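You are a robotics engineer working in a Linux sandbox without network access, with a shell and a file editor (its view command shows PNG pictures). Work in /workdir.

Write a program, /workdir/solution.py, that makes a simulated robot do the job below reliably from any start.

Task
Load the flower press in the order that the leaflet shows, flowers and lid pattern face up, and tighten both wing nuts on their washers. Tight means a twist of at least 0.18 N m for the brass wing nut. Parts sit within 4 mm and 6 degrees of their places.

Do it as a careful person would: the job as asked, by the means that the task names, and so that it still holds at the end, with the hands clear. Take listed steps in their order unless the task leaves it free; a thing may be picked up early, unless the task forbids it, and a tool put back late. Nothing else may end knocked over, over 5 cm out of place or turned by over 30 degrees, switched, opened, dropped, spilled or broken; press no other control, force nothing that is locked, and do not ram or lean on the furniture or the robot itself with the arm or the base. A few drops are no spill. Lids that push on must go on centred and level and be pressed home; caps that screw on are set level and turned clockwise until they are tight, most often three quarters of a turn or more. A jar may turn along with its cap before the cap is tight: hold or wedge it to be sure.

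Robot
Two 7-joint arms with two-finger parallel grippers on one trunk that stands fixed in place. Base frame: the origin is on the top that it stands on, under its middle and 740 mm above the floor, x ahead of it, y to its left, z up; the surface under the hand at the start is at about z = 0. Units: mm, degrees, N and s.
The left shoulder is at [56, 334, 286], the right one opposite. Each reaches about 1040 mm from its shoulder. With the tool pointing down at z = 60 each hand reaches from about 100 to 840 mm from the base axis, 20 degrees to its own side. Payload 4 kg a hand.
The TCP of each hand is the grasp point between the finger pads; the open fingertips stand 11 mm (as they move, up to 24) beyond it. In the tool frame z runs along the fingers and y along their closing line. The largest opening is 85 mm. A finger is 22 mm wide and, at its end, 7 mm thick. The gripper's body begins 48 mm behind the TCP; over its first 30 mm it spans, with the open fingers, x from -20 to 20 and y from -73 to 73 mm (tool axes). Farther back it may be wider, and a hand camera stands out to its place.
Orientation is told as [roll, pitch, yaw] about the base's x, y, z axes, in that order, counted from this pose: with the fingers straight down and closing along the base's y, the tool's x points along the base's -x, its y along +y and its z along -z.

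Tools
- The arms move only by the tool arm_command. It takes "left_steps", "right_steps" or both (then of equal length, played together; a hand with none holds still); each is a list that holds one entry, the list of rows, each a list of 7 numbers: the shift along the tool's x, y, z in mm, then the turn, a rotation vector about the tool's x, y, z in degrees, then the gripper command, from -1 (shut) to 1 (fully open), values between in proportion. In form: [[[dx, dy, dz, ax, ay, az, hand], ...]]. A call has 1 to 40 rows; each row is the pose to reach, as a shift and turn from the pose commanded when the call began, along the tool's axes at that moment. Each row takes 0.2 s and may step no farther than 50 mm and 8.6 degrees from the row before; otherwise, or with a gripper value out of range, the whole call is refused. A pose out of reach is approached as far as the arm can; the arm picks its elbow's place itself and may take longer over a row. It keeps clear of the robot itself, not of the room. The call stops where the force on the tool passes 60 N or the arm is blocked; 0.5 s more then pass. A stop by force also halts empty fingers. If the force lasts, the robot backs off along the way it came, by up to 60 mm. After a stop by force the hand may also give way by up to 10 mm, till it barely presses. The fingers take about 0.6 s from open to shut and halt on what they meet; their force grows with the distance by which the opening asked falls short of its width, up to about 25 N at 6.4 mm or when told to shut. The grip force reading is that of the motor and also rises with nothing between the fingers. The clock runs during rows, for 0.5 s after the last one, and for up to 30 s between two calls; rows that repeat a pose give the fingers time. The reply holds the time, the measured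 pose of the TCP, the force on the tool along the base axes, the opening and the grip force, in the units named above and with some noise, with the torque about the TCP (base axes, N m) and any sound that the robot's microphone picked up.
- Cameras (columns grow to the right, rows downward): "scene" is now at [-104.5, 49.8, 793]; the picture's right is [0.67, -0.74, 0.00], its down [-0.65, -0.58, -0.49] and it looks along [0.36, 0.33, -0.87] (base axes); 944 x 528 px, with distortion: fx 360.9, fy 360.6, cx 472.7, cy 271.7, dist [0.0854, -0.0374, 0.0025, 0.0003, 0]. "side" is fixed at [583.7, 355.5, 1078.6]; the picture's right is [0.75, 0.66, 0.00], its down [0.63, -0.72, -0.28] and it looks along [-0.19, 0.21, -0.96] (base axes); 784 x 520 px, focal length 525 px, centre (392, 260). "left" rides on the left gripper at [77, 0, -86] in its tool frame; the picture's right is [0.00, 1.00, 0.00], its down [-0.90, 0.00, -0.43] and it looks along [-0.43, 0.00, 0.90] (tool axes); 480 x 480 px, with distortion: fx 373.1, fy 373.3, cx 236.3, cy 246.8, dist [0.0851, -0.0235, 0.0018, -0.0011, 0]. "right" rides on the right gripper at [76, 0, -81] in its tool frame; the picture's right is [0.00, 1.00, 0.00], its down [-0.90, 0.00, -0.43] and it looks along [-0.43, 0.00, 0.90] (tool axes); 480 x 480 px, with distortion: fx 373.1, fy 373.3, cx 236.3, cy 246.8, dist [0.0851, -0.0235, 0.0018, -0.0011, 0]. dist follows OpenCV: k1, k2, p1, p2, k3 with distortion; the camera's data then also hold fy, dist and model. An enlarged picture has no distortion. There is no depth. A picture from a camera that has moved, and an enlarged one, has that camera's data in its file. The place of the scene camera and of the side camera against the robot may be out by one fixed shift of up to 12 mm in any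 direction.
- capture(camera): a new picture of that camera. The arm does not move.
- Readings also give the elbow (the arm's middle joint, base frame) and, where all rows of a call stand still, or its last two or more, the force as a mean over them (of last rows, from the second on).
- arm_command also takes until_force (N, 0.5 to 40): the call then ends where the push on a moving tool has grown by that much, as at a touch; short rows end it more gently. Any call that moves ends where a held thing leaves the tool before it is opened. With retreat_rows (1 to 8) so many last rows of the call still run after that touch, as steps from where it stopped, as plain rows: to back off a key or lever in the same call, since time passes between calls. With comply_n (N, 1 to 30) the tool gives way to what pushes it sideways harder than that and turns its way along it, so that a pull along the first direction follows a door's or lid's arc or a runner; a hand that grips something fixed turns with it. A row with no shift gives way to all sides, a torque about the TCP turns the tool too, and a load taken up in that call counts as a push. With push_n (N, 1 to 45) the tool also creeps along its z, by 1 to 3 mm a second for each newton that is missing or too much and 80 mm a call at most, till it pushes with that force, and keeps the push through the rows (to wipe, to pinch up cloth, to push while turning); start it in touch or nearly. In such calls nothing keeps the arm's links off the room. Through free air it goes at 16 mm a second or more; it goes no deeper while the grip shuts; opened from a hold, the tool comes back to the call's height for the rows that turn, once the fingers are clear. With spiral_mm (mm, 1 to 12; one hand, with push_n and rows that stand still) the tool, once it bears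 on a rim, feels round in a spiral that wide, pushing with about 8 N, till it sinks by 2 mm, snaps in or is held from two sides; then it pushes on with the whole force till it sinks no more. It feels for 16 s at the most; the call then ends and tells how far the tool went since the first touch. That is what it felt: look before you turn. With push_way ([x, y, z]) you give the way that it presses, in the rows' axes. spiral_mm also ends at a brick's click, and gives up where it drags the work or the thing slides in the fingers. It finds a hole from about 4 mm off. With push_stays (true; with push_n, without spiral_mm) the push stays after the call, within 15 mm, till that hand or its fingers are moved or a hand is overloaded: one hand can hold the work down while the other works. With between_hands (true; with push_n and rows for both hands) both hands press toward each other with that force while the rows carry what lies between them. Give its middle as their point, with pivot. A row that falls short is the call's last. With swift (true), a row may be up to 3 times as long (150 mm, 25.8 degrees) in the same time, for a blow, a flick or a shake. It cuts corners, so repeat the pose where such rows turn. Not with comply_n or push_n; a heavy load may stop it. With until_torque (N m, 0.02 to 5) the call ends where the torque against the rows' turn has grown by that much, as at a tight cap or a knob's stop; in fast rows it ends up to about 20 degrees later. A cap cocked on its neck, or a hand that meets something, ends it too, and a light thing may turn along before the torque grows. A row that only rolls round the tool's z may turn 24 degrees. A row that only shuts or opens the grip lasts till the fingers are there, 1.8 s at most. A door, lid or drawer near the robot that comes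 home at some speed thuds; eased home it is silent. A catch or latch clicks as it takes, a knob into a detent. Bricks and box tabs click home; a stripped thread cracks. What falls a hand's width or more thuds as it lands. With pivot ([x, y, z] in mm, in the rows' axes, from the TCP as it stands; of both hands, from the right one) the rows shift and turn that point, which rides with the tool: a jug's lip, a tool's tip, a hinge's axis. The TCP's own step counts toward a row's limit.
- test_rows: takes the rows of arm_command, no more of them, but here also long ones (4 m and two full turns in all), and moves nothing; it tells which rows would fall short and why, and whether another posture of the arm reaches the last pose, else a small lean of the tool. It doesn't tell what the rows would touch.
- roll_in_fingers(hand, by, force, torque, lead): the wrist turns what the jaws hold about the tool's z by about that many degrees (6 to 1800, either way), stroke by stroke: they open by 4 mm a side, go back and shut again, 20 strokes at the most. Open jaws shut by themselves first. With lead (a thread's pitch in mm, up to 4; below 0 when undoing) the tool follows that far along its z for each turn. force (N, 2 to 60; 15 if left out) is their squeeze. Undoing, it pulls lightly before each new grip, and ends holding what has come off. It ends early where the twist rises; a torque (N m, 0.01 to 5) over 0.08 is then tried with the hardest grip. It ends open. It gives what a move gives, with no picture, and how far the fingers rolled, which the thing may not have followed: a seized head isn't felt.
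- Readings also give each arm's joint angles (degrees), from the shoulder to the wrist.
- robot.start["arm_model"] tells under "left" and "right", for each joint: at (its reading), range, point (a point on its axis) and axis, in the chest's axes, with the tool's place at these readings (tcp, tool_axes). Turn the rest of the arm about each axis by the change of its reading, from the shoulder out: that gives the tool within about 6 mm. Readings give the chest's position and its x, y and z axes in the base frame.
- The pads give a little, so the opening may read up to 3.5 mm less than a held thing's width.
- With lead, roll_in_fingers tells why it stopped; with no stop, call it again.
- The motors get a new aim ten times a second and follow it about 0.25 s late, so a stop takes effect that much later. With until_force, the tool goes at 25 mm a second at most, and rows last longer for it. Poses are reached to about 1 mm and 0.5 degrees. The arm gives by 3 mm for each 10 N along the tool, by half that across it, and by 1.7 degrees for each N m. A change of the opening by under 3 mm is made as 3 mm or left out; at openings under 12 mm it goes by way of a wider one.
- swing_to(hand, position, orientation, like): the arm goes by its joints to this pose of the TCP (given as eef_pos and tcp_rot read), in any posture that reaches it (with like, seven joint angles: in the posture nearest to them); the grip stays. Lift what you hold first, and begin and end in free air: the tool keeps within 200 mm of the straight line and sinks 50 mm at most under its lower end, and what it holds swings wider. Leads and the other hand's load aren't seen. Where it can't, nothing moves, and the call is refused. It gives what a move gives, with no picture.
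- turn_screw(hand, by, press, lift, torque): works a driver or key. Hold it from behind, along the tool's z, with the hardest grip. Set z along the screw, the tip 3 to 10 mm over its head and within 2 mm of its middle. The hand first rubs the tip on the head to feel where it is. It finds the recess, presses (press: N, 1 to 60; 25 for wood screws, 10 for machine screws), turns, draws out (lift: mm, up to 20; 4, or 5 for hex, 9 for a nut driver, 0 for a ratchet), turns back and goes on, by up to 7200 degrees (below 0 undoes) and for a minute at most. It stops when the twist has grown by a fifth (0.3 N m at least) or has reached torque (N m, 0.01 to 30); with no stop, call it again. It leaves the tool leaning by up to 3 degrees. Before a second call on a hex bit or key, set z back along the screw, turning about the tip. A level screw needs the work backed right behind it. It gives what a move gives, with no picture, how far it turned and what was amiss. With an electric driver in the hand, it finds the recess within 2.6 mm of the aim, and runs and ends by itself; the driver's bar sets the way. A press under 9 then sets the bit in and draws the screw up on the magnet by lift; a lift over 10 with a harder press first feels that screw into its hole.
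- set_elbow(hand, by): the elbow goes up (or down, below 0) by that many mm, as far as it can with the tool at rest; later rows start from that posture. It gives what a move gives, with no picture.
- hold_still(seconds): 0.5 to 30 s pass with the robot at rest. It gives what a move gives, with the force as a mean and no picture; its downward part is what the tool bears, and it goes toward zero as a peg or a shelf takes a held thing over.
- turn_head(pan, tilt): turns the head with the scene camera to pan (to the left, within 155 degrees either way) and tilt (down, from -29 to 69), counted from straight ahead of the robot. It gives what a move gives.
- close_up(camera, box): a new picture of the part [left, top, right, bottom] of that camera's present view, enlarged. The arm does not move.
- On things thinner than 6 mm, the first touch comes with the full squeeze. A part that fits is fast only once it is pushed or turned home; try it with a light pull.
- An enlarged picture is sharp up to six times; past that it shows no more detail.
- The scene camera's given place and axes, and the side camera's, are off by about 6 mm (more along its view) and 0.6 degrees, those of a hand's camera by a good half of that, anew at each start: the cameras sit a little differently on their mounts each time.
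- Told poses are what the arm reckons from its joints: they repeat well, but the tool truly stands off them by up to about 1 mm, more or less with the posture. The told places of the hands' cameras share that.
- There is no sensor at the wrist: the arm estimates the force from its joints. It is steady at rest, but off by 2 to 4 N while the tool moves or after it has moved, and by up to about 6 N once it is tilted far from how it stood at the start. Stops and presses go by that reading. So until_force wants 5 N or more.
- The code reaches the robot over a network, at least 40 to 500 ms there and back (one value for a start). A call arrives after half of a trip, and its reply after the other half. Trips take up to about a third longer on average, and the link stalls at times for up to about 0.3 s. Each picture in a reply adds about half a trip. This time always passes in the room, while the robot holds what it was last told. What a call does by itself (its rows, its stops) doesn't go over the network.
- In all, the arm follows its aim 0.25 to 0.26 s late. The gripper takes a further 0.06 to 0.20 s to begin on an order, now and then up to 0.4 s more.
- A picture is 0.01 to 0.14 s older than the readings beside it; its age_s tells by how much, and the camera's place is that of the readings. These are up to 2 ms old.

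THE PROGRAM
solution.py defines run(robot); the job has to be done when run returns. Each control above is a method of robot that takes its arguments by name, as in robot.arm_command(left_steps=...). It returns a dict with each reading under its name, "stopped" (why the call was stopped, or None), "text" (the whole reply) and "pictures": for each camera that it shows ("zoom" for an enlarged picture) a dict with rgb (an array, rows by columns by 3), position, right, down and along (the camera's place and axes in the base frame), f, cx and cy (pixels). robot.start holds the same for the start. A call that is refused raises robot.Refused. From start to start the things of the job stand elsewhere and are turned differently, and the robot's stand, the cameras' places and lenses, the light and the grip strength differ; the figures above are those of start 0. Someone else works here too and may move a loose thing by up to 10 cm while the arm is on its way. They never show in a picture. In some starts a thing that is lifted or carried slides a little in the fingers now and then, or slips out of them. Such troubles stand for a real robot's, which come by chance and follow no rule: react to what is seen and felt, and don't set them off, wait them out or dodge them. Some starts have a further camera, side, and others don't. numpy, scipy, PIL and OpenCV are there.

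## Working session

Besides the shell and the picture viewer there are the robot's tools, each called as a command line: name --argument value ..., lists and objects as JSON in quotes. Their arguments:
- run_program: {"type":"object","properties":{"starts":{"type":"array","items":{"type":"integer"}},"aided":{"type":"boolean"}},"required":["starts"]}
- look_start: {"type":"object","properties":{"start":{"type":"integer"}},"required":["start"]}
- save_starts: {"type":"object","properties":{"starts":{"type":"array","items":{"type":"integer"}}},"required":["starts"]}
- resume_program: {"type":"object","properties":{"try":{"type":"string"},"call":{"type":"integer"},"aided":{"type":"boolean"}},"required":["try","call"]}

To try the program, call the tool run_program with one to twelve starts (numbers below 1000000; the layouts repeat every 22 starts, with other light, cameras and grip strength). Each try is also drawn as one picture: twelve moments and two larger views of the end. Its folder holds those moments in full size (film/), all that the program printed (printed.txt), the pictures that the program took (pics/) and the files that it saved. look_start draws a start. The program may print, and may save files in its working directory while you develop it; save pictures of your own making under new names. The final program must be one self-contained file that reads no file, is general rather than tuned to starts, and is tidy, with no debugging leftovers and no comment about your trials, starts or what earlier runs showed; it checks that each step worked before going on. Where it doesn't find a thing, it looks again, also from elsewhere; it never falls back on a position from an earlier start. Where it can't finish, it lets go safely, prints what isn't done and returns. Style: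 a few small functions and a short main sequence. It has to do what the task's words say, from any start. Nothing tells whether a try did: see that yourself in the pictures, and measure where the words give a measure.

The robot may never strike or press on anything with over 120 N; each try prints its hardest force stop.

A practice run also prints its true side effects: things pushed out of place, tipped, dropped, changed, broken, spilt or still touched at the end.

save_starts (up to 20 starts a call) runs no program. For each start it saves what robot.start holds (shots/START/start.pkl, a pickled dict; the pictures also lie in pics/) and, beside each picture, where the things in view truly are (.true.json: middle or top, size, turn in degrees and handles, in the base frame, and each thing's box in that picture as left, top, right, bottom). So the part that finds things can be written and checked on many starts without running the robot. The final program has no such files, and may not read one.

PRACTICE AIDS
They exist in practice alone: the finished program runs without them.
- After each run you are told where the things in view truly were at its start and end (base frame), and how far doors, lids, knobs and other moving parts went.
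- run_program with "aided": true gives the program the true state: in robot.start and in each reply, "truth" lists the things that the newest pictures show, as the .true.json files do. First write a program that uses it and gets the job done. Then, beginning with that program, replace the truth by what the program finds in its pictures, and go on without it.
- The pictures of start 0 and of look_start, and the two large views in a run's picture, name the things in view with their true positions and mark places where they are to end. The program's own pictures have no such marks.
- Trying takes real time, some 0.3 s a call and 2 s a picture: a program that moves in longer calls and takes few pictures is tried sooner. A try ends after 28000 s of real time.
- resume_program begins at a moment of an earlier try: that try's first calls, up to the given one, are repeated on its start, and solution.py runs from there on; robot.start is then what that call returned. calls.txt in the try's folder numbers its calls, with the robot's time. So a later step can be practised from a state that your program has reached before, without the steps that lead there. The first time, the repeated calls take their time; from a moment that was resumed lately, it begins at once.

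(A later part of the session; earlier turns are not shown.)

run_program --starts '[1,2,3,4,9,10,11,12]'

```text
start 1: the program ran to its end; ended at 2165 s after 1238 calls; force stops 0; side effects: press card on the floor; press daisy on the floor; press card on the floor; press fern on the floor; press card on the floor; press viola on the floor; picture: runs/040_start1/film.png
truly, at the start (base frame, mm): flower press base middle [450.0, 607.0, 33.0], turned -128.0 degrees; corrugated card layer middle [638.0, 655.0, 14.0], turned -177.0 degrees; blue daisy blotter middle [216.0, 499.0, 14.0], turned 178.0 degrees; corrugated card layer middle [219.0, 582.0, 14.0], turned 178.0 degrees; cream fern blotter middle [641.0, 572.0, 14.0], turned -177.0 degrees; corrugated card layer middle [645.0, 489.0, 14.0], turned -177.0 degrees; pink viola blotter middle [221.0, 665.0, 14.0], turned 178.0 degrees; corrugated card layer middle [213.0, 416.0, 14.0], turned 178.0 degrees; wooden press lid middle [649.0, 406.0, 17.0], turned -177.0 degrees; steel washer middle [456.0, 409.0, 16.0], turned -174.0 degrees; steel washer middle [406.0, 404.0, 16.0], turned -174.0 degrees; brass wing nut middle [341.0, 537.0, 6.0], turned -7.0 degrees; brass wing nut middle [408.0, 474.0, 6.0], turned 55.0 degrees; flower press leaflet middle [447.0, 243.0, 133.0], turned -177.0 degrees; white tray middle [580.0, -35.0, 12.0], turned 0.0 degrees; pressing block middle [290.0, -200.0, 18.0], turned 20.0 degrees
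truly, at the end (base frame, mm): flower press base middle [334.0, 935.0, -712.0], turned -63.0 degrees; corrugated card layer middle [328.0, 931.0, -713.0], turned -63.0 degrees; blue daisy blotter middle [324.0, 930.0, -713.0], turned -63.0 degrees; corrugated card layer middle [334.0, 935.0, -713.0], turned -63.0 degrees; cream fern blotter middle [331.0, 933.0, -713.0], turned -63.0 degrees; corrugated card layer middle [320.0, 929.0, -713.0], turned -63.0 degrees; pink viola blotter middle [338.0, 937.0, -712.0], turned 117.0 degrees; corrugated card layer middle [341.0, 939.0, -712.0], turned -63.0 degrees; wooden press lid middle [347.0, 942.0, -712.0], turned -63.0 degrees; steel washer middle [386.0, 879.0, -711.0], turned 117.0 degrees; steel washer middle [320.0, 1010.0, -712.0], turned -63.0 degrees; brass wing nut middle [329.0, 1014.0, -712.0], turned -63.0 degrees; brass wing nut middle [395.0, 884.0, -712.0], turned -63.0 degrees; flower press leaflet middle [447.0, 243.0, 133.0], turned -177.0 degrees; white tray middle [580.0, -35.0, 12.0], turned 0.0 degrees; pressing block middle [290.0, -200.0, 18.0], turned 20.0 degrees
truly, parts that move: pink mailer left inner wall turns from 90 (shut) to 0 (open) degrees: 0 at the start, 0 to 0 on the way, 0 at the end; pink mailer left wall top turns from 90 (shut) to 0 (open) degrees: 0 at the start, 0 to 0 on the way, 0 at the end
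Trying again: the part has slipped out of the fingers.
Trying again: the part has slipped out of the fingers.
Trying again: the arm does not get there.
Trying again: the part has slipped out of the fingers.
Trying again: the part has slipped out of the fingers.
A wing nut is tight at 0.42 N m.
Trying again: the fingers met something beside the part.
Trying again: the fingers met something beside the part.
Trying again: the fingers met something beside the part.
Trying again: the part has slipped out of the fingers.
Trying again: the press turns along before the nut is tight.
Trying again: the press turns along before the nut is tight.
Trying again: the press turns along before the nut is tight.
Trying again: the press turns along before the nut is tight.
Trying again: the press turns along before the nut is tight.
Trying again: the press turns along before the nut is tight.
Trying again: the press turns along before the nut is tight.
Trying again: the press turns along before the nut is tight.
Trying again: the press turns along before the nut is tight.

start 2: the program ran to its end; ended at 1498 s after 959 calls; force stops 0; side effects: none; picture: runs/040_start2/film.png
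truly, at the start (base frame, mm): flower press base middle [419.0, 581.0, 33.0], turned -179.0 degrees; corrugated card layer middle [651.0, 648.0, 14.0], turned -177.0 degrees; blue daisy blotter middle [169.0, 498.0, 14.0], turned 179.0 degrees; corrugated card layer middle [170.0, 581.0, 14.0], turned 179.0 degrees; cream fern blotter middle [655.0, 565.0, 14.0], turned -177.0 degrees; corrugated card layer middle [660.0, 482.0, 14.0], turned -177.0 degrees; pink viola blotter middle [172.0, 664.0, 14.0], turned 179.0 degrees; corrugated card layer middle [168.0, 415.0, 14.0], turned 179.0 degrees; wooden press lid middle [664.0, 399.0, 17.0], turned -177.0 degrees; steel washer middle [452.0, 388.0, 16.0], turned 179.0 degrees; steel washer middle [402.0, 388.0, 16.0], turned 179.0 degrees; brass wing nut middle [443.0, 655.0, 6.0], turned 61.0 degrees; brass wing nut middle [377.0, 474.0, 6.0], turned -173.0 degrees; flower press leaflet middle [523.0, 221.0, 133.0], turned -176.0 degrees; white tray middle [580.0, -35.0, 12.0], turned 0.0 degrees; pink mailer left front ear middle [-117.0, 654.0, 2.0], turned to -0.0 degrees (shut 90.0, open 0.0)
truly, at the end (base frame, mm): flower press base middle [418.0, 581.0, 33.0], turned -179.0 degrees; corrugated card layer middle [419.0, 582.0, 25.0], turned -179.0 degrees; blue daisy blotter middle [418.0, 581.0, 21.0], turned -179.0 degrees; corrugated card layer middle [418.0, 582.0, 33.0], turned -179.0 degrees; cream fern blotter middle [419.0, 581.0, 29.0], turned 1.0 degrees; corrugated card layer middle [418.0, 582.0, 18.0], turned 1.0 degrees; pink viola blotter middle [418.0, 581.0, 36.0], turned -179.0 degrees; corrugated card layer middle [419.0, 582.0, 40.0], turned -179.0 degrees; wooden press lid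 middle [419.0, 582.0, 47.0], turned 1.0 degrees; steel washer middle [447.0, 425.0, 10.0], turned 55.0 degrees; steel washer middle [345.0, 580.0, 53.0], turned -172.0 degrees; brass wing nut middle [443.0, 655.0, 6.0], turned 61.0 degrees; brass wing nut middle [391.0, 431.0, 6.0], turned -160.0 degrees; flower press leaflet middle [523.0, 221.0, 133.0], turned -176.0 degrees; hardware block middle [438.0, 393.0, 8.0], turned -180.0 degrees; white tray middle [580.0, -35.0, 12.0], turned 0.0 degrees
truly, parts that move: pink mailer left front ear turns from 90 (shut) to 0 (open) degrees: -0 at the start, -0 to -0 on the way, -0 at the end; pink mailer left inner wall turns from 90 (shut) to 0 (open) degrees: 0 at the start, 0 to 0 on the way, 0 at the end; pink mailer left wall top turns from 90 (shut) to 0 (open) degrees: 0 at the start, 0 to 0 on the way, 0 at the end
Trying again: the part has slipped out of the fingers.
Trying again: the part has slipped out of the fingers.
Trying again: the part has slipped out of the fingers.
Trying again: the arm does not get there.
Trying again: the fingers met something beside the part.
Trying again: the fingers met something beside the part.
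Trying again: the fingers met something beside the part.
Trying again: the card layer is not where it was.
Trying again: the layer does not lie on the stack.
Trying again: the layer does not lie on the stack.
Trying again: the layer does not lie on the stack.
Trying again: the layer does not lie on the stack.
Trying again: the part has slipped out of the fingers.
Trying again: the part has slipped out of the fingers.
Trying again: the part has slipped out of the fingers.
Trying again: the fingers closed on nothing.
Trying again: the part has slipped out of the fingers.
Trying again: not all that is needed can be seen.
Trying again: not all that is needed can be seen.
Trying again: not all that is needed can be seen.
Trying again: not all that is needed can be seen.
Trying again: not all that is needed can be seen.

start 3: the program ran to its end; ended at 930 s after 613 calls; force stops 0; side effects: none; picture: runs/040_start3/film.png
truly, at the start (base frame, mm): flower press base middle [432.0, 474.0, 33.0], turned -175.0 degrees; corrugated card layer middle [641.0, 669.0, 14.0], turned -175.0 degrees; blue daisy blotter middle [173.0, 494.0, 14.0], turned -179.0 degrees; corrugated card layer middle [171.0, 577.0, 14.0], turned -179.0 degrees; cream fern blotter middle [648.0, 586.0, 14.0], turned -175.0 degrees; corrugated card layer middle [655.0, 503.0, 14.0], turned -175.0 degrees; pink viola blotter middle [170.0, 660.0, 14.0], turned -179.0 degrees; corrugated card layer middle [175.0, 411.0, 14.0], turned -179.0 degrees; wooden press lid middle [662.0, 421.0, 17.0], turned -175.0 degrees; steel washer middle [445.0, 402.0, 16.0], turned -180.0 degrees; steel washer middle [395.0, 402.0, 16.0], turned -180.0 degrees; brass wing nut middle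 [339.0, 628.0, 6.0], turned 121.0 degrees; brass wing nut middle [406.0, 374.0, 8.0], turned -178.0 degrees; flower press leaflet middle [484.0, 226.0, 133.0], turned 175.0 degrees; pressing block middle [290.0, -200.0, 18.0], turned 20.0 degrees; white tray middle [580.0, -35.0, 12.0], turned 0.0 degrees
truly, at the end (base frame, mm): flower press base middle [430.0, 500.0, 33.0], turned -176.0 degrees; corrugated card layer middle [430.0, 501.0, 25.0], turned -176.0 degrees; blue daisy blotter middle [430.0, 501.0, 21.0], turned -176.0 degrees; corrugated card layer middle [430.0, 501.0, 33.0], turned -175.0 degrees; cream fern blotter middle [431.0, 501.0, 29.0], turned -176.0 degrees; corrugated card layer middle [430.0, 501.0, 18.0], turned -176.0 degrees; pink viola blotter middle [430.0, 501.0, 36.0], turned -176.0 degrees; corrugated card layer middle [431.0, 501.0, 40.0], turned -176.0 degrees; wooden press lid middle [430.0, 501.0, 47.0], turned -176.0 degrees; steel washer middle [433.0, 433.0, 1.0], turned 28.0 degrees; steel washer middle [358.0, 494.0, 53.0], turned 177.0 degrees; brass wing nut middle [339.0, 628.0, 6.0], turned 121.0 degrees; brass wing nut middle [407.0, 373.0, 9.0], turned -168.0 degrees; hardware block middle [422.0, 398.0, 8.0], turned -179.0 degrees; flower press leaflet middle [484.0, 226.0, 133.0], turned 175.0 degrees; pressing block middle [290.0, -200.0, 18.0], turned 20.0 degrees
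truly, parts that move: pink mailer left inner wall turns from 90 (shut) to 0 (open) degrees: 0 at the start, 0 to 0 on the way, 0 at the end; pink mailer left wall top turns from 90 (shut) to 0 (open) degrees: 0 at the start, 0 to 0 on the way, 0 at the end
Trying again: the part has slipped out of the fingers.
Trying again: the part has slipped out of the fingers.
Trying again: the part has slipped out of the fingers.
Trying again: the part has slipped out of the fingers.
Trying again: the arm does not get there.
Trying again: the press is not where it was.
Trying again: the fingers closed on nothing.
Trying again: the fingers met something beside the part.
Trying again: the fingers closed on nothing.
Trying again: the fingers met something beside the part.
Trying again: the fingers met something beside the part.

start 4: the program ran to its end; ended at 1196 s after 594 calls; force stops 0; side effects: none; picture: runs/040_start4/film.png
truly, at the start (base frame, mm): flower press base middle [413.0, 488.0, 33.0], turned 177.0 degrees; corrugated card layer middle [611.0, 670.0, 14.0], turned -175.0 degrees; blue daisy blotter middle [195.0, 494.0, 14.0], turned -180.0 degrees; corrugated card layer middle [195.0, 577.0, 14.0], turned -180.0 degrees; cream fern blotter middle [619.0, 588.0, 14.0], turned -175.0 degrees; corrugated card layer middle [626.0, 505.0, 14.0], turned -175.0 degrees; pink viola blotter middle [194.0, 660.0, 14.0], turned -180.0 degrees; corrugated card layer middle [195.0, 411.0, 14.0], turned -180.0 degrees; wooden press lid middle [634.0, 422.0, 17.0], turned -175.0 degrees; steel washer middle [443.0, 415.0, 16.0], turned 179.0 degrees; steel washer middle [393.0, 416.0, 16.0], turned 179.0 degrees; brass wing nut middle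 [383.0, 628.0, 6.0], turned -39.0 degrees; brass wing nut middle [449.0, 575.0, 6.0], turned 103.0 degrees; ribbed drying rack middle [623.0, 546.0, 6.0], turned -175.0 degrees; flower press leaflet middle [367.0, 256.0, 133.0], turned -180.0 degrees; hardware block middle [418.0, 415.0, 8.0], turned 179.0 degrees
truly, at the end (base frame, mm): flower press base middle [318.0, 479.0, 33.0], turned 168.0 degrees; corrugated card layer middle [317.0, 478.0, 18.0], turned -12.0 degrees; blue daisy blotter middle [319.0, 479.0, 21.0], turned 168.0 degrees; corrugated card layer middle [318.0, 478.0, 25.0], turned 168.0 degrees; cream fern blotter middle [317.0, 480.0, 29.0], turned 168.0 degrees; corrugated card layer middle [519.0, 473.0, 14.0], turned -112.0 degrees; pink viola blotter middle [292.0, 438.0, 30.0], turned 130.0 degrees; corrugated card layer middle [301.0, 447.0, 30.0], turned 140.0 degrees; wooden press lid middle [635.0, 422.0, 17.0], turned -175.0 degrees; steel washer middle [434.0, 413.0, 9.0], turned 177.0 degrees; steel washer middle [399.0, 413.0, 16.0], turned 175.0 degrees; brass wing nut middle [383.0, 628.0, 6.0], turned -39.0 degrees; brass wing nut middle [449.0, 575.0, 6.0], turned 103.0 degrees; hardware block middle [425.0, 411.0, 8.0], turned 177.0 degrees; flower press leaflet middle [367.0, 256.0, 133.0], turned -180.0 degrees; white tray middle [580.0, -35.0, 12.0], turned 0.0 degrees
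truly, parts that move: pink mailer left inner wall turns from 90 (shut) to 0 (open) degrees: 0 at the start, 0 to 0 on the way, 0 at the end; pink mailer left wall top turns from 90 (shut) to 0 (open) degrees: 0 at the start, 0 to 0 on the way, 0 at the end
Trying again: the part has slipped out of the fingers.
Trying again: the part has slipped out of the fingers.
Trying again: the part has slipped out of the fingers.
Trying again: the card layer is not where it was.
Trying again: the fingers closed on nothing.
Trying again: the press is not where it was.
Trying again: the press is not where it was.
Trying again: the press is not where it was.
Trying again: the press is not where it was.
Trying again: the press is not where it was.
Trying again: the press is not where it was.
Trying again: the press is not where it was.
Trying again: the press is not where it was.

start 9: the program ran to its end; ended at 1554 s after 995 calls; force stops 0; side effects: none; picture: runs/040_start9/film.png
truly, at the start (base frame, mm): flower press base middle [585.0, -569.0, 33.0], turned 52.0 degrees; corrugated card layer middle [709.0, -804.0, 14.0], turned 92.0 degrees; blue daisy blotter middle [536.0, -344.0, 14.0], turned 89.0 degrees; corrugated card layer middle [619.0, -345.0, 14.0], turned 89.0 degrees; cream fern blotter middle [626.0, -807.0, 14.0], turned 92.0 degrees; corrugated card layer middle [543.0, -810.0, 14.0], turned 92.0 degrees; pink viola blotter middle [702.0, -346.0, 14.0], turned 89.0 degrees; corrugated card layer middle [453.0, -342.0, 14.0], turned 89.0 degrees; wooden press lid middle [460.0, -813.0, 17.0], turned 92.0 degrees; steel washer middle [452.0, -597.0, 16.0], turned 95.0 degrees; steel washer middle [447.0, -547.0, 16.0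], turned 95.0 degrees; brass wing nut middle [456.0, -644.0, 17.0], turned 95.0 degrees; brass wing nut middle [762.0, -382.0, 6.0], turned 18.0 degrees; pink mailer left lid wing middle [452.0, -26.0, 2.0], turned to 0.0 degrees (shut 90.0, open 0.0); pink mailer left back ear middle [536.0, -33.0, 2.0], turned to 0.0 degrees (shut 90.0, open 0.0); pink mailer lid middle [452.0, 80.0, 2.0], turned to -0.0 degrees (shut 90.0, open 0.0)
truly, at the end (base frame, mm): flower press base middle [581.0, -564.0, 33.0], turned 47.0 degrees; corrugated card layer middle [580.0, -565.0, 41.0], turned -133.0 degrees; blue daisy blotter middle [582.0, -564.0, 22.0], turned -132.0 degrees; corrugated card layer middle [580.0, -565.0, 18.0], turned 47.0 degrees; cream fern blotter middle [580.0, -565.0, 29.0], turned 47.0 degrees; corrugated card layer middle [580.0, -564.0, 33.0], turned 48.0 degrees; pink viola blotter middle [581.0, -565.0, 37.0], turned 48.0 degrees; corrugated card layer middle [581.0, -565.0, 25.0], turned -133.0 degrees; wooden press lid middle [581.0, -565.0, 48.0], turned -132.0 degrees; steel washer middle [531.0, -618.0, 54.0], turned 89.0 degrees; steel washer middle [629.0, -511.0, 54.0], turned 17.0 degrees; brass wing nut middle [531.0, -618.0, 64.0], turned -75.0 degrees; brass wing nut middle [630.0, -510.0, 64.0], turned 99.0 degrees; pink mailer left lid wing middle [452.0, -26.0, 2.0], turned to 0.0 degrees (shut 90.0, open 0.0); pink mailer left back ear middle [536.0, -33.0, 2.0], turned to 0.0 degrees (shut 90.0, open 0.0); pink mailer lid middle [452.0, 80.0, 2.0], turned to -0.0 degrees (shut 90.0, open 0.0)
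truly, parts that move: pink mailer left lid wing turns from 90 (shut) to 0 (open) degrees: 0 at the start, 0 to 0 on the way, 0 at the end; pink mailer left back ear turns from 90 (shut) to 0 (open) degrees: 0 at the start, 0 to 0 on the way, 0 at the end; pink mailer lid turns from 90 (shut) to 0 (open) degrees: -0 at the start, -0 to -0 on the way, -0 at the end; pink mailer left inner wall turns from 90 (shut) to 0 (open) degrees: 0 at the start, 0 to 0 on the way, 0 at the end
Trying again: the part has slipped out of the fingers.
Trying again: the part has slipped out of the fingers.
Trying again: the part has slipped out of the fingers.
Trying again: the part has slipped out of the fingers.
Trying again: the part has slipped out of the fingers.
Trying again: the part has slipped out of the fingers.
Trying again: the fingers closed on nothing.
A wing nut is tight at 0.36 N m.
Trying again: the part has slipped out of the fingers.
Trying again: the part has slipped out of the fingers.
A wing nut is tight at 0.41 N m.

start 10: the program ran to its end; ended at 884 s after 396 calls; force stops 0; side effects: none; picture: runs/040_start10/film.png
truly, at the start (base frame, mm): flower press base middle [415.0, 494.0, 33.0], turned 169.0 degrees; corrugated card layer middle [631.0, 671.0, 14.0], turned -176.0 degrees; blue daisy blotter middle [187.0, 509.0, 14.0], turned -174.0 degrees; corrugated card layer middle [178.0, 591.0, 14.0], turned -174.0 degrees; cream fern blotter middle [637.0, 588.0, 14.0], turned -176.0 degrees; corrugated card layer middle [643.0, 505.0, 14.0], turned -176.0 degrees; pink viola blotter middle [169.0, 674.0, 14.0], turned -174.0 degrees; corrugated card layer middle [196.0, 426.0, 14.0], turned -174.0 degrees; wooden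 press lid middle [649.0, 422.0, 17.0], turned -176.0 degrees; steel washer middle [430.0, 399.0, 16.0], turned -176.0 degrees; steel washer middle [380.0, 395.0, 16.0], turned -176.0 degrees; brass wing nut middle [423.0, 641.0, 6.0], turned 143.0 degrees; brass wing nut middle [399.0, 569.0, 6.0], turned 12.0 degrees; flower press leaflet middle [424.0, 227.0, 133.0], turned -175.0 degrees; hardware block middle [405.0, 397.0, 8.0], turned -176.0 degrees; ribbed drying rack middle [640.0, 547.0, 6.0], turned -176.0 degrees
truly, at the end (base frame, mm): flower press base middle [416.0, 496.0, 33.0], turned 170.0 degrees; corrugated card layer middle [397.0, 433.0, 7.0], turned -14.0 degrees; blue daisy blotter middle [415.0, 496.0, 21.0], turned 170.0 degrees; corrugated card layer middle [416.0, 496.0, 25.0], turned 170.0 degrees; cream fern blotter middle [416.0, 496.0, 29.0], turned -10.0 degrees; corrugated card layer middle [416.0, 495.0, 18.0], turned -10.0 degrees; pink viola blotter middle [415.0, 496.0, 37.0], turned 170.0 degrees; corrugated card layer middle [415.0, 496.0, 33.0], turned -10.0 degrees; wooden press lid middle [649.0, 422.0, 17.0], turned -176.0 degrees; steel washer middle [429.0, 385.0, 16.0], turned -180.0 degrees; steel washer middle [378.0, 383.0, 16.0], turned 175.0 degrees; brass wing nut middle [423.0, 641.0, 6.0], turned 143.0 degrees; brass wing nut middle [399.0, 569.0, 6.0], turned 12.0 degrees; flower press leaflet middle [424.0, 227.0, 133.0], turned -175.0 degrees; hardware block middle [401.0, 377.0, 8.0], turned 173.0 degrees; white tray middle [580.0, -35.0, 12.0], turned 0.0 degrees
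truly, parts that move: pink mailer left inner wall turns from 90 (shut) to 0 (open) degrees: 0 at the start, 0 to 0 on the way, 0 at the end
Trying again: the daisy layer is not where it was.
Trying again: the part has slipped out of the fingers.
Trying again: the part has slipped out of the fingers.
Trying again: the viola layer is not where it was.
Trying again: the fingers met something beside the part.
Trying again: the fingers met something beside the part.
Trying again: the fingers met something beside the part.
Trying again: the card layer is not where it was.
Trying again: the card layer is not where it was.
Trying again: the card layer is not where it was.
Trying again: the card layer is not where it was.
Trying again: the card layer is not where it was.
Trying again: the card layer is not where it was.

start 11: the program ran to its end; ended at 1656 s after 1071 calls; force stops 0; side effects: none; picture: runs/040_start11/film.png
truly, at the start (base frame, mm): flower press base middle [500.0, 537.0, 33.0], turned 86.0 degrees; corrugated card layer middle [641.0, 658.0, 14.0], turned -176.0 degrees; blue daisy blotter middle [202.0, 497.0, 14.0], turned -177.0 degrees; corrugated card layer middle [198.0, 580.0, 14.0], turned -177.0 degrees; cream fern blotter middle [647.0, 576.0, 14.0], turned -176.0 degrees; corrugated card layer middle [653.0, 493.0, 14.0], turned -176.0 degrees; pink viola blotter middle [194.0, 662.0, 14.0], turned -177.0 degrees; corrugated card layer middle [207.0, 414.0, 14.0], turned -177.0 degrees; wooden press lid middle [659.0, 410.0, 17.0], turned -176.0 degrees; steel washer middle [448.0, 397.0, 16.0], turned -179.0 degrees; steel washer middle [398.0, 397.0, 16.0], turned -179.0 degrees; brass wing nut middle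 [407.0, 463.0, 6.0], turned -128.0 degrees; brass wing nut middle [358.0, 660.0, 6.0], turned -89.0 degrees; flower press leaflet middle [430.0, 250.0, 133.0], turned 179.0 degrees; ribbed drying rack middle [200.0, 538.0, 6.0], turned -177.0 degrees; white tray middle [580.0, -35.0, 12.0], turned 0.0 degrees
truly, at the end (base frame, mm): flower press base middle [495.0, 552.0, 33.0], turned 72.0 degrees; corrugated card layer middle [495.0, 553.0, 25.0], turned -107.0 degrees; blue daisy blotter middle [496.0, 553.0, 22.0], turned -108.0 degrees; corrugated card layer middle [496.0, 553.0, 33.0], turned -108.0 degrees; cream fern blotter middle [496.0, 553.0, 29.0], turned 72.0 degrees; corrugated card layer middle [495.0, 553.0, 18.0], turned -108.0 degrees; pink viola blotter middle [496.0, 553.0, 37.0], turned -108.0 degrees; corrugated card layer middle [496.0, 553.0, 41.0], turned 72.0 degrees; wooden press lid middle [495.0, 553.0, 48.0], turned -108.0 degrees; steel washer middle [472.0, 483.0, 54.0], turned -171.0 degrees; steel washer middle [517.0, 622.0, 54.0], turned 4.0 degrees; brass wing nut middle [472.0, 483.0, 64.0], turned 28.0 degrees; brass wing nut middle [517.0, 622.0, 64.0], turned 10.0 degrees; flower press leaflet middle [430.0, 250.0, 133.0], turned 179.0 degrees; hardware block middle [423.0, 397.0, 8.0], turned -179.0 degrees; ribbed drying rack middle [650.0, 534.0, 6.0], turned -176.0 degrees
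truly, parts that move: pink mailer left inner wall turns from 90 (shut) to 0 (open) degrees: 0 at the start, 0 to 0 on the way, 0 at the end; pink mailer left wall top turns from 90 (shut) to 0 (open) degrees: 0 at the start, 0 to 0 on the way, 0 at the end
Trying again: the part has slipped out of the fingers.
Trying again: the part has slipped out of the fingers.
Trying again: the part has slipped out of the fingers.
Trying again: the part has slipped out of the fingers.
Trying again: the part has slipped out of the fingers.
Trying again: the part has slipped out of the fingers.
A wing nut is tight at 0.40 N m.
Trying again: the part has slipped out of the fingers.
A wing nut is tight at 0.37 N m.

start 12: the program ran to its end; ended at 1841 s after 1028 calls; force stops 0; side effects: none; picture: runs/040_start12/film.png
truly, at the start (base frame, mm): flower press base middle [412.0, 608.0, 33.0], turned -82.0 degrees; corrugated card layer middle [637.0, 659.0, 14.0], turned 180.0 degrees; blue daisy blotter middle [216.0, 500.0, 14.0], turned 180.0 degrees; corrugated card layer middle [217.0, 583.0, 14.0], turned 180.0 degrees; cream fern blotter middle [637.0, 576.0, 14.0], turned 180.0 degrees; corrugated card layer middle [636.0, 493.0, 14.0], turned 180.0 degrees; pink viola blotter middle [217.0, 666.0, 14.0], turned 180.0 degrees; corrugated card layer middle [216.0, 417.0, 14.0], turned 180.0 degrees; wooden press lid middle [636.0, 410.0, 17.0], turned 180.0 degrees; steel washer middle [453.0, 395.0, 16.0], turned -178.0 degrees; steel washer middle [403.0, 393.0, 16.0], turned -178.0 degrees; brass wing nut middle [357.0, 458.0, 6.0], turned 0.0 degrees; brass wing nut middle [442.0, 466.0, 6.0], turned -162.0 degrees; flower press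 leaflet middle [356.0, 212.0, 133.0], turned 177.0 degrees; hardware block middle [428.0, 394.0, 8.0], turned -178.0 degrees; ribbed drying rack middle [637.0, 535.0, 6.0], turned 180.0 degrees
truly, at the end (base frame, mm): flower press base middle [426.0, 611.0, 33.0], turned -78.0 degrees; corrugated card layer middle [427.0, 612.0, 25.0], turned -78.0 degrees; blue daisy blotter middle [427.0, 612.0, 22.0], turned -78.0 degrees; corrugated card layer middle [427.0, 612.0, 33.0], turned -78.0 degrees; cream fern blotter middle [427.0, 612.0, 29.0], turned 102.0 degrees; corrugated card layer middle [427.0, 611.0, 18.0], turned 102.0 degrees; pink viola blotter middle [426.0, 612.0, 37.0], turned -78.0 degrees; corrugated card layer middle [427.0, 613.0, 41.0], turned -78.0 degrees; wooden press lid middle [427.0, 612.0, 48.0], turned -78.0 degrees; steel washer middle [412.0, 683.0, 54.0], turned 114.0 degrees; steel washer middle [441.0, 541.0, 54.0], turned 9.0 degrees; brass wing nut middle [441.0, 540.0, 64.0], turned -154.0 degrees; brass wing nut middle [434.0, 504.0, 9.0], turned 106.0 degrees; flower press leaflet middle [356.0, 212.0, 133.0], turned 177.0 degrees; ribbed drying rack middle [217.0, 541.0, 6.0], turned 180.0 degrees; hardware block middle [428.0, 392.0, 8.0], turned -177.0 degrees
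truly, parts that move: pink mailer left inner wall turns from 90 (shut) to 0 (open) degrees: 0 at the start, 0 to 0 on the way, 0 at the end; pink mailer left wall top turns from 90 (shut) to 0 (open) degrees: 0 at the start, 0 to 0 on the way, 0 at the end
Trying again: the part has slipped out of the fingers.
Trying again: the fingers met something beside the part.
Trying again: the part has slipped out of the fingers.
Trying again: the part has slipped out of the fingers.
Trying again: the part has slipped out of the fingers.
Trying again: the part has slipped out of the fingers.
A wing nut is tight at 0.38 N m.
Trying again: not all that is needed can be seen.
Trying again: not all that is needed can be seen.
Trying again: not all that is needed can be seen.
Trying again: not all that is needed can be seen.
Trying again: not all that is needed can be seen.
Trying again: not all that is needed can be seen.
Trying again: not all that is needed can be seen.
Trying again: not all that is needed can be seen.
Trying again: not all that is needed can be seen.
```

```bash
cd /workdir; ls; ls runs | tail -15; wc -l src/*.py
```

```text
__pycache__
dev
old
pics
runs
shots
solution.py
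src
start0
view
039_start13
039_start18
039_start19
039_start20
039_start6
039_start7
039_start81
040_start1
040_start10
040_start11
040_start12
040_start2
040_start3
040_start4
040_start9
  342 src/a_core.py
  105 src/b_fit.py
  139 src/c_boards.py
  233 src/d_bench.py
  179 src/e_layers.py
  158 src/f_small.py
   70 src/g_washers.py
  259 src/h_nuts.py
   39 src/z_main.py
 1524 total
```

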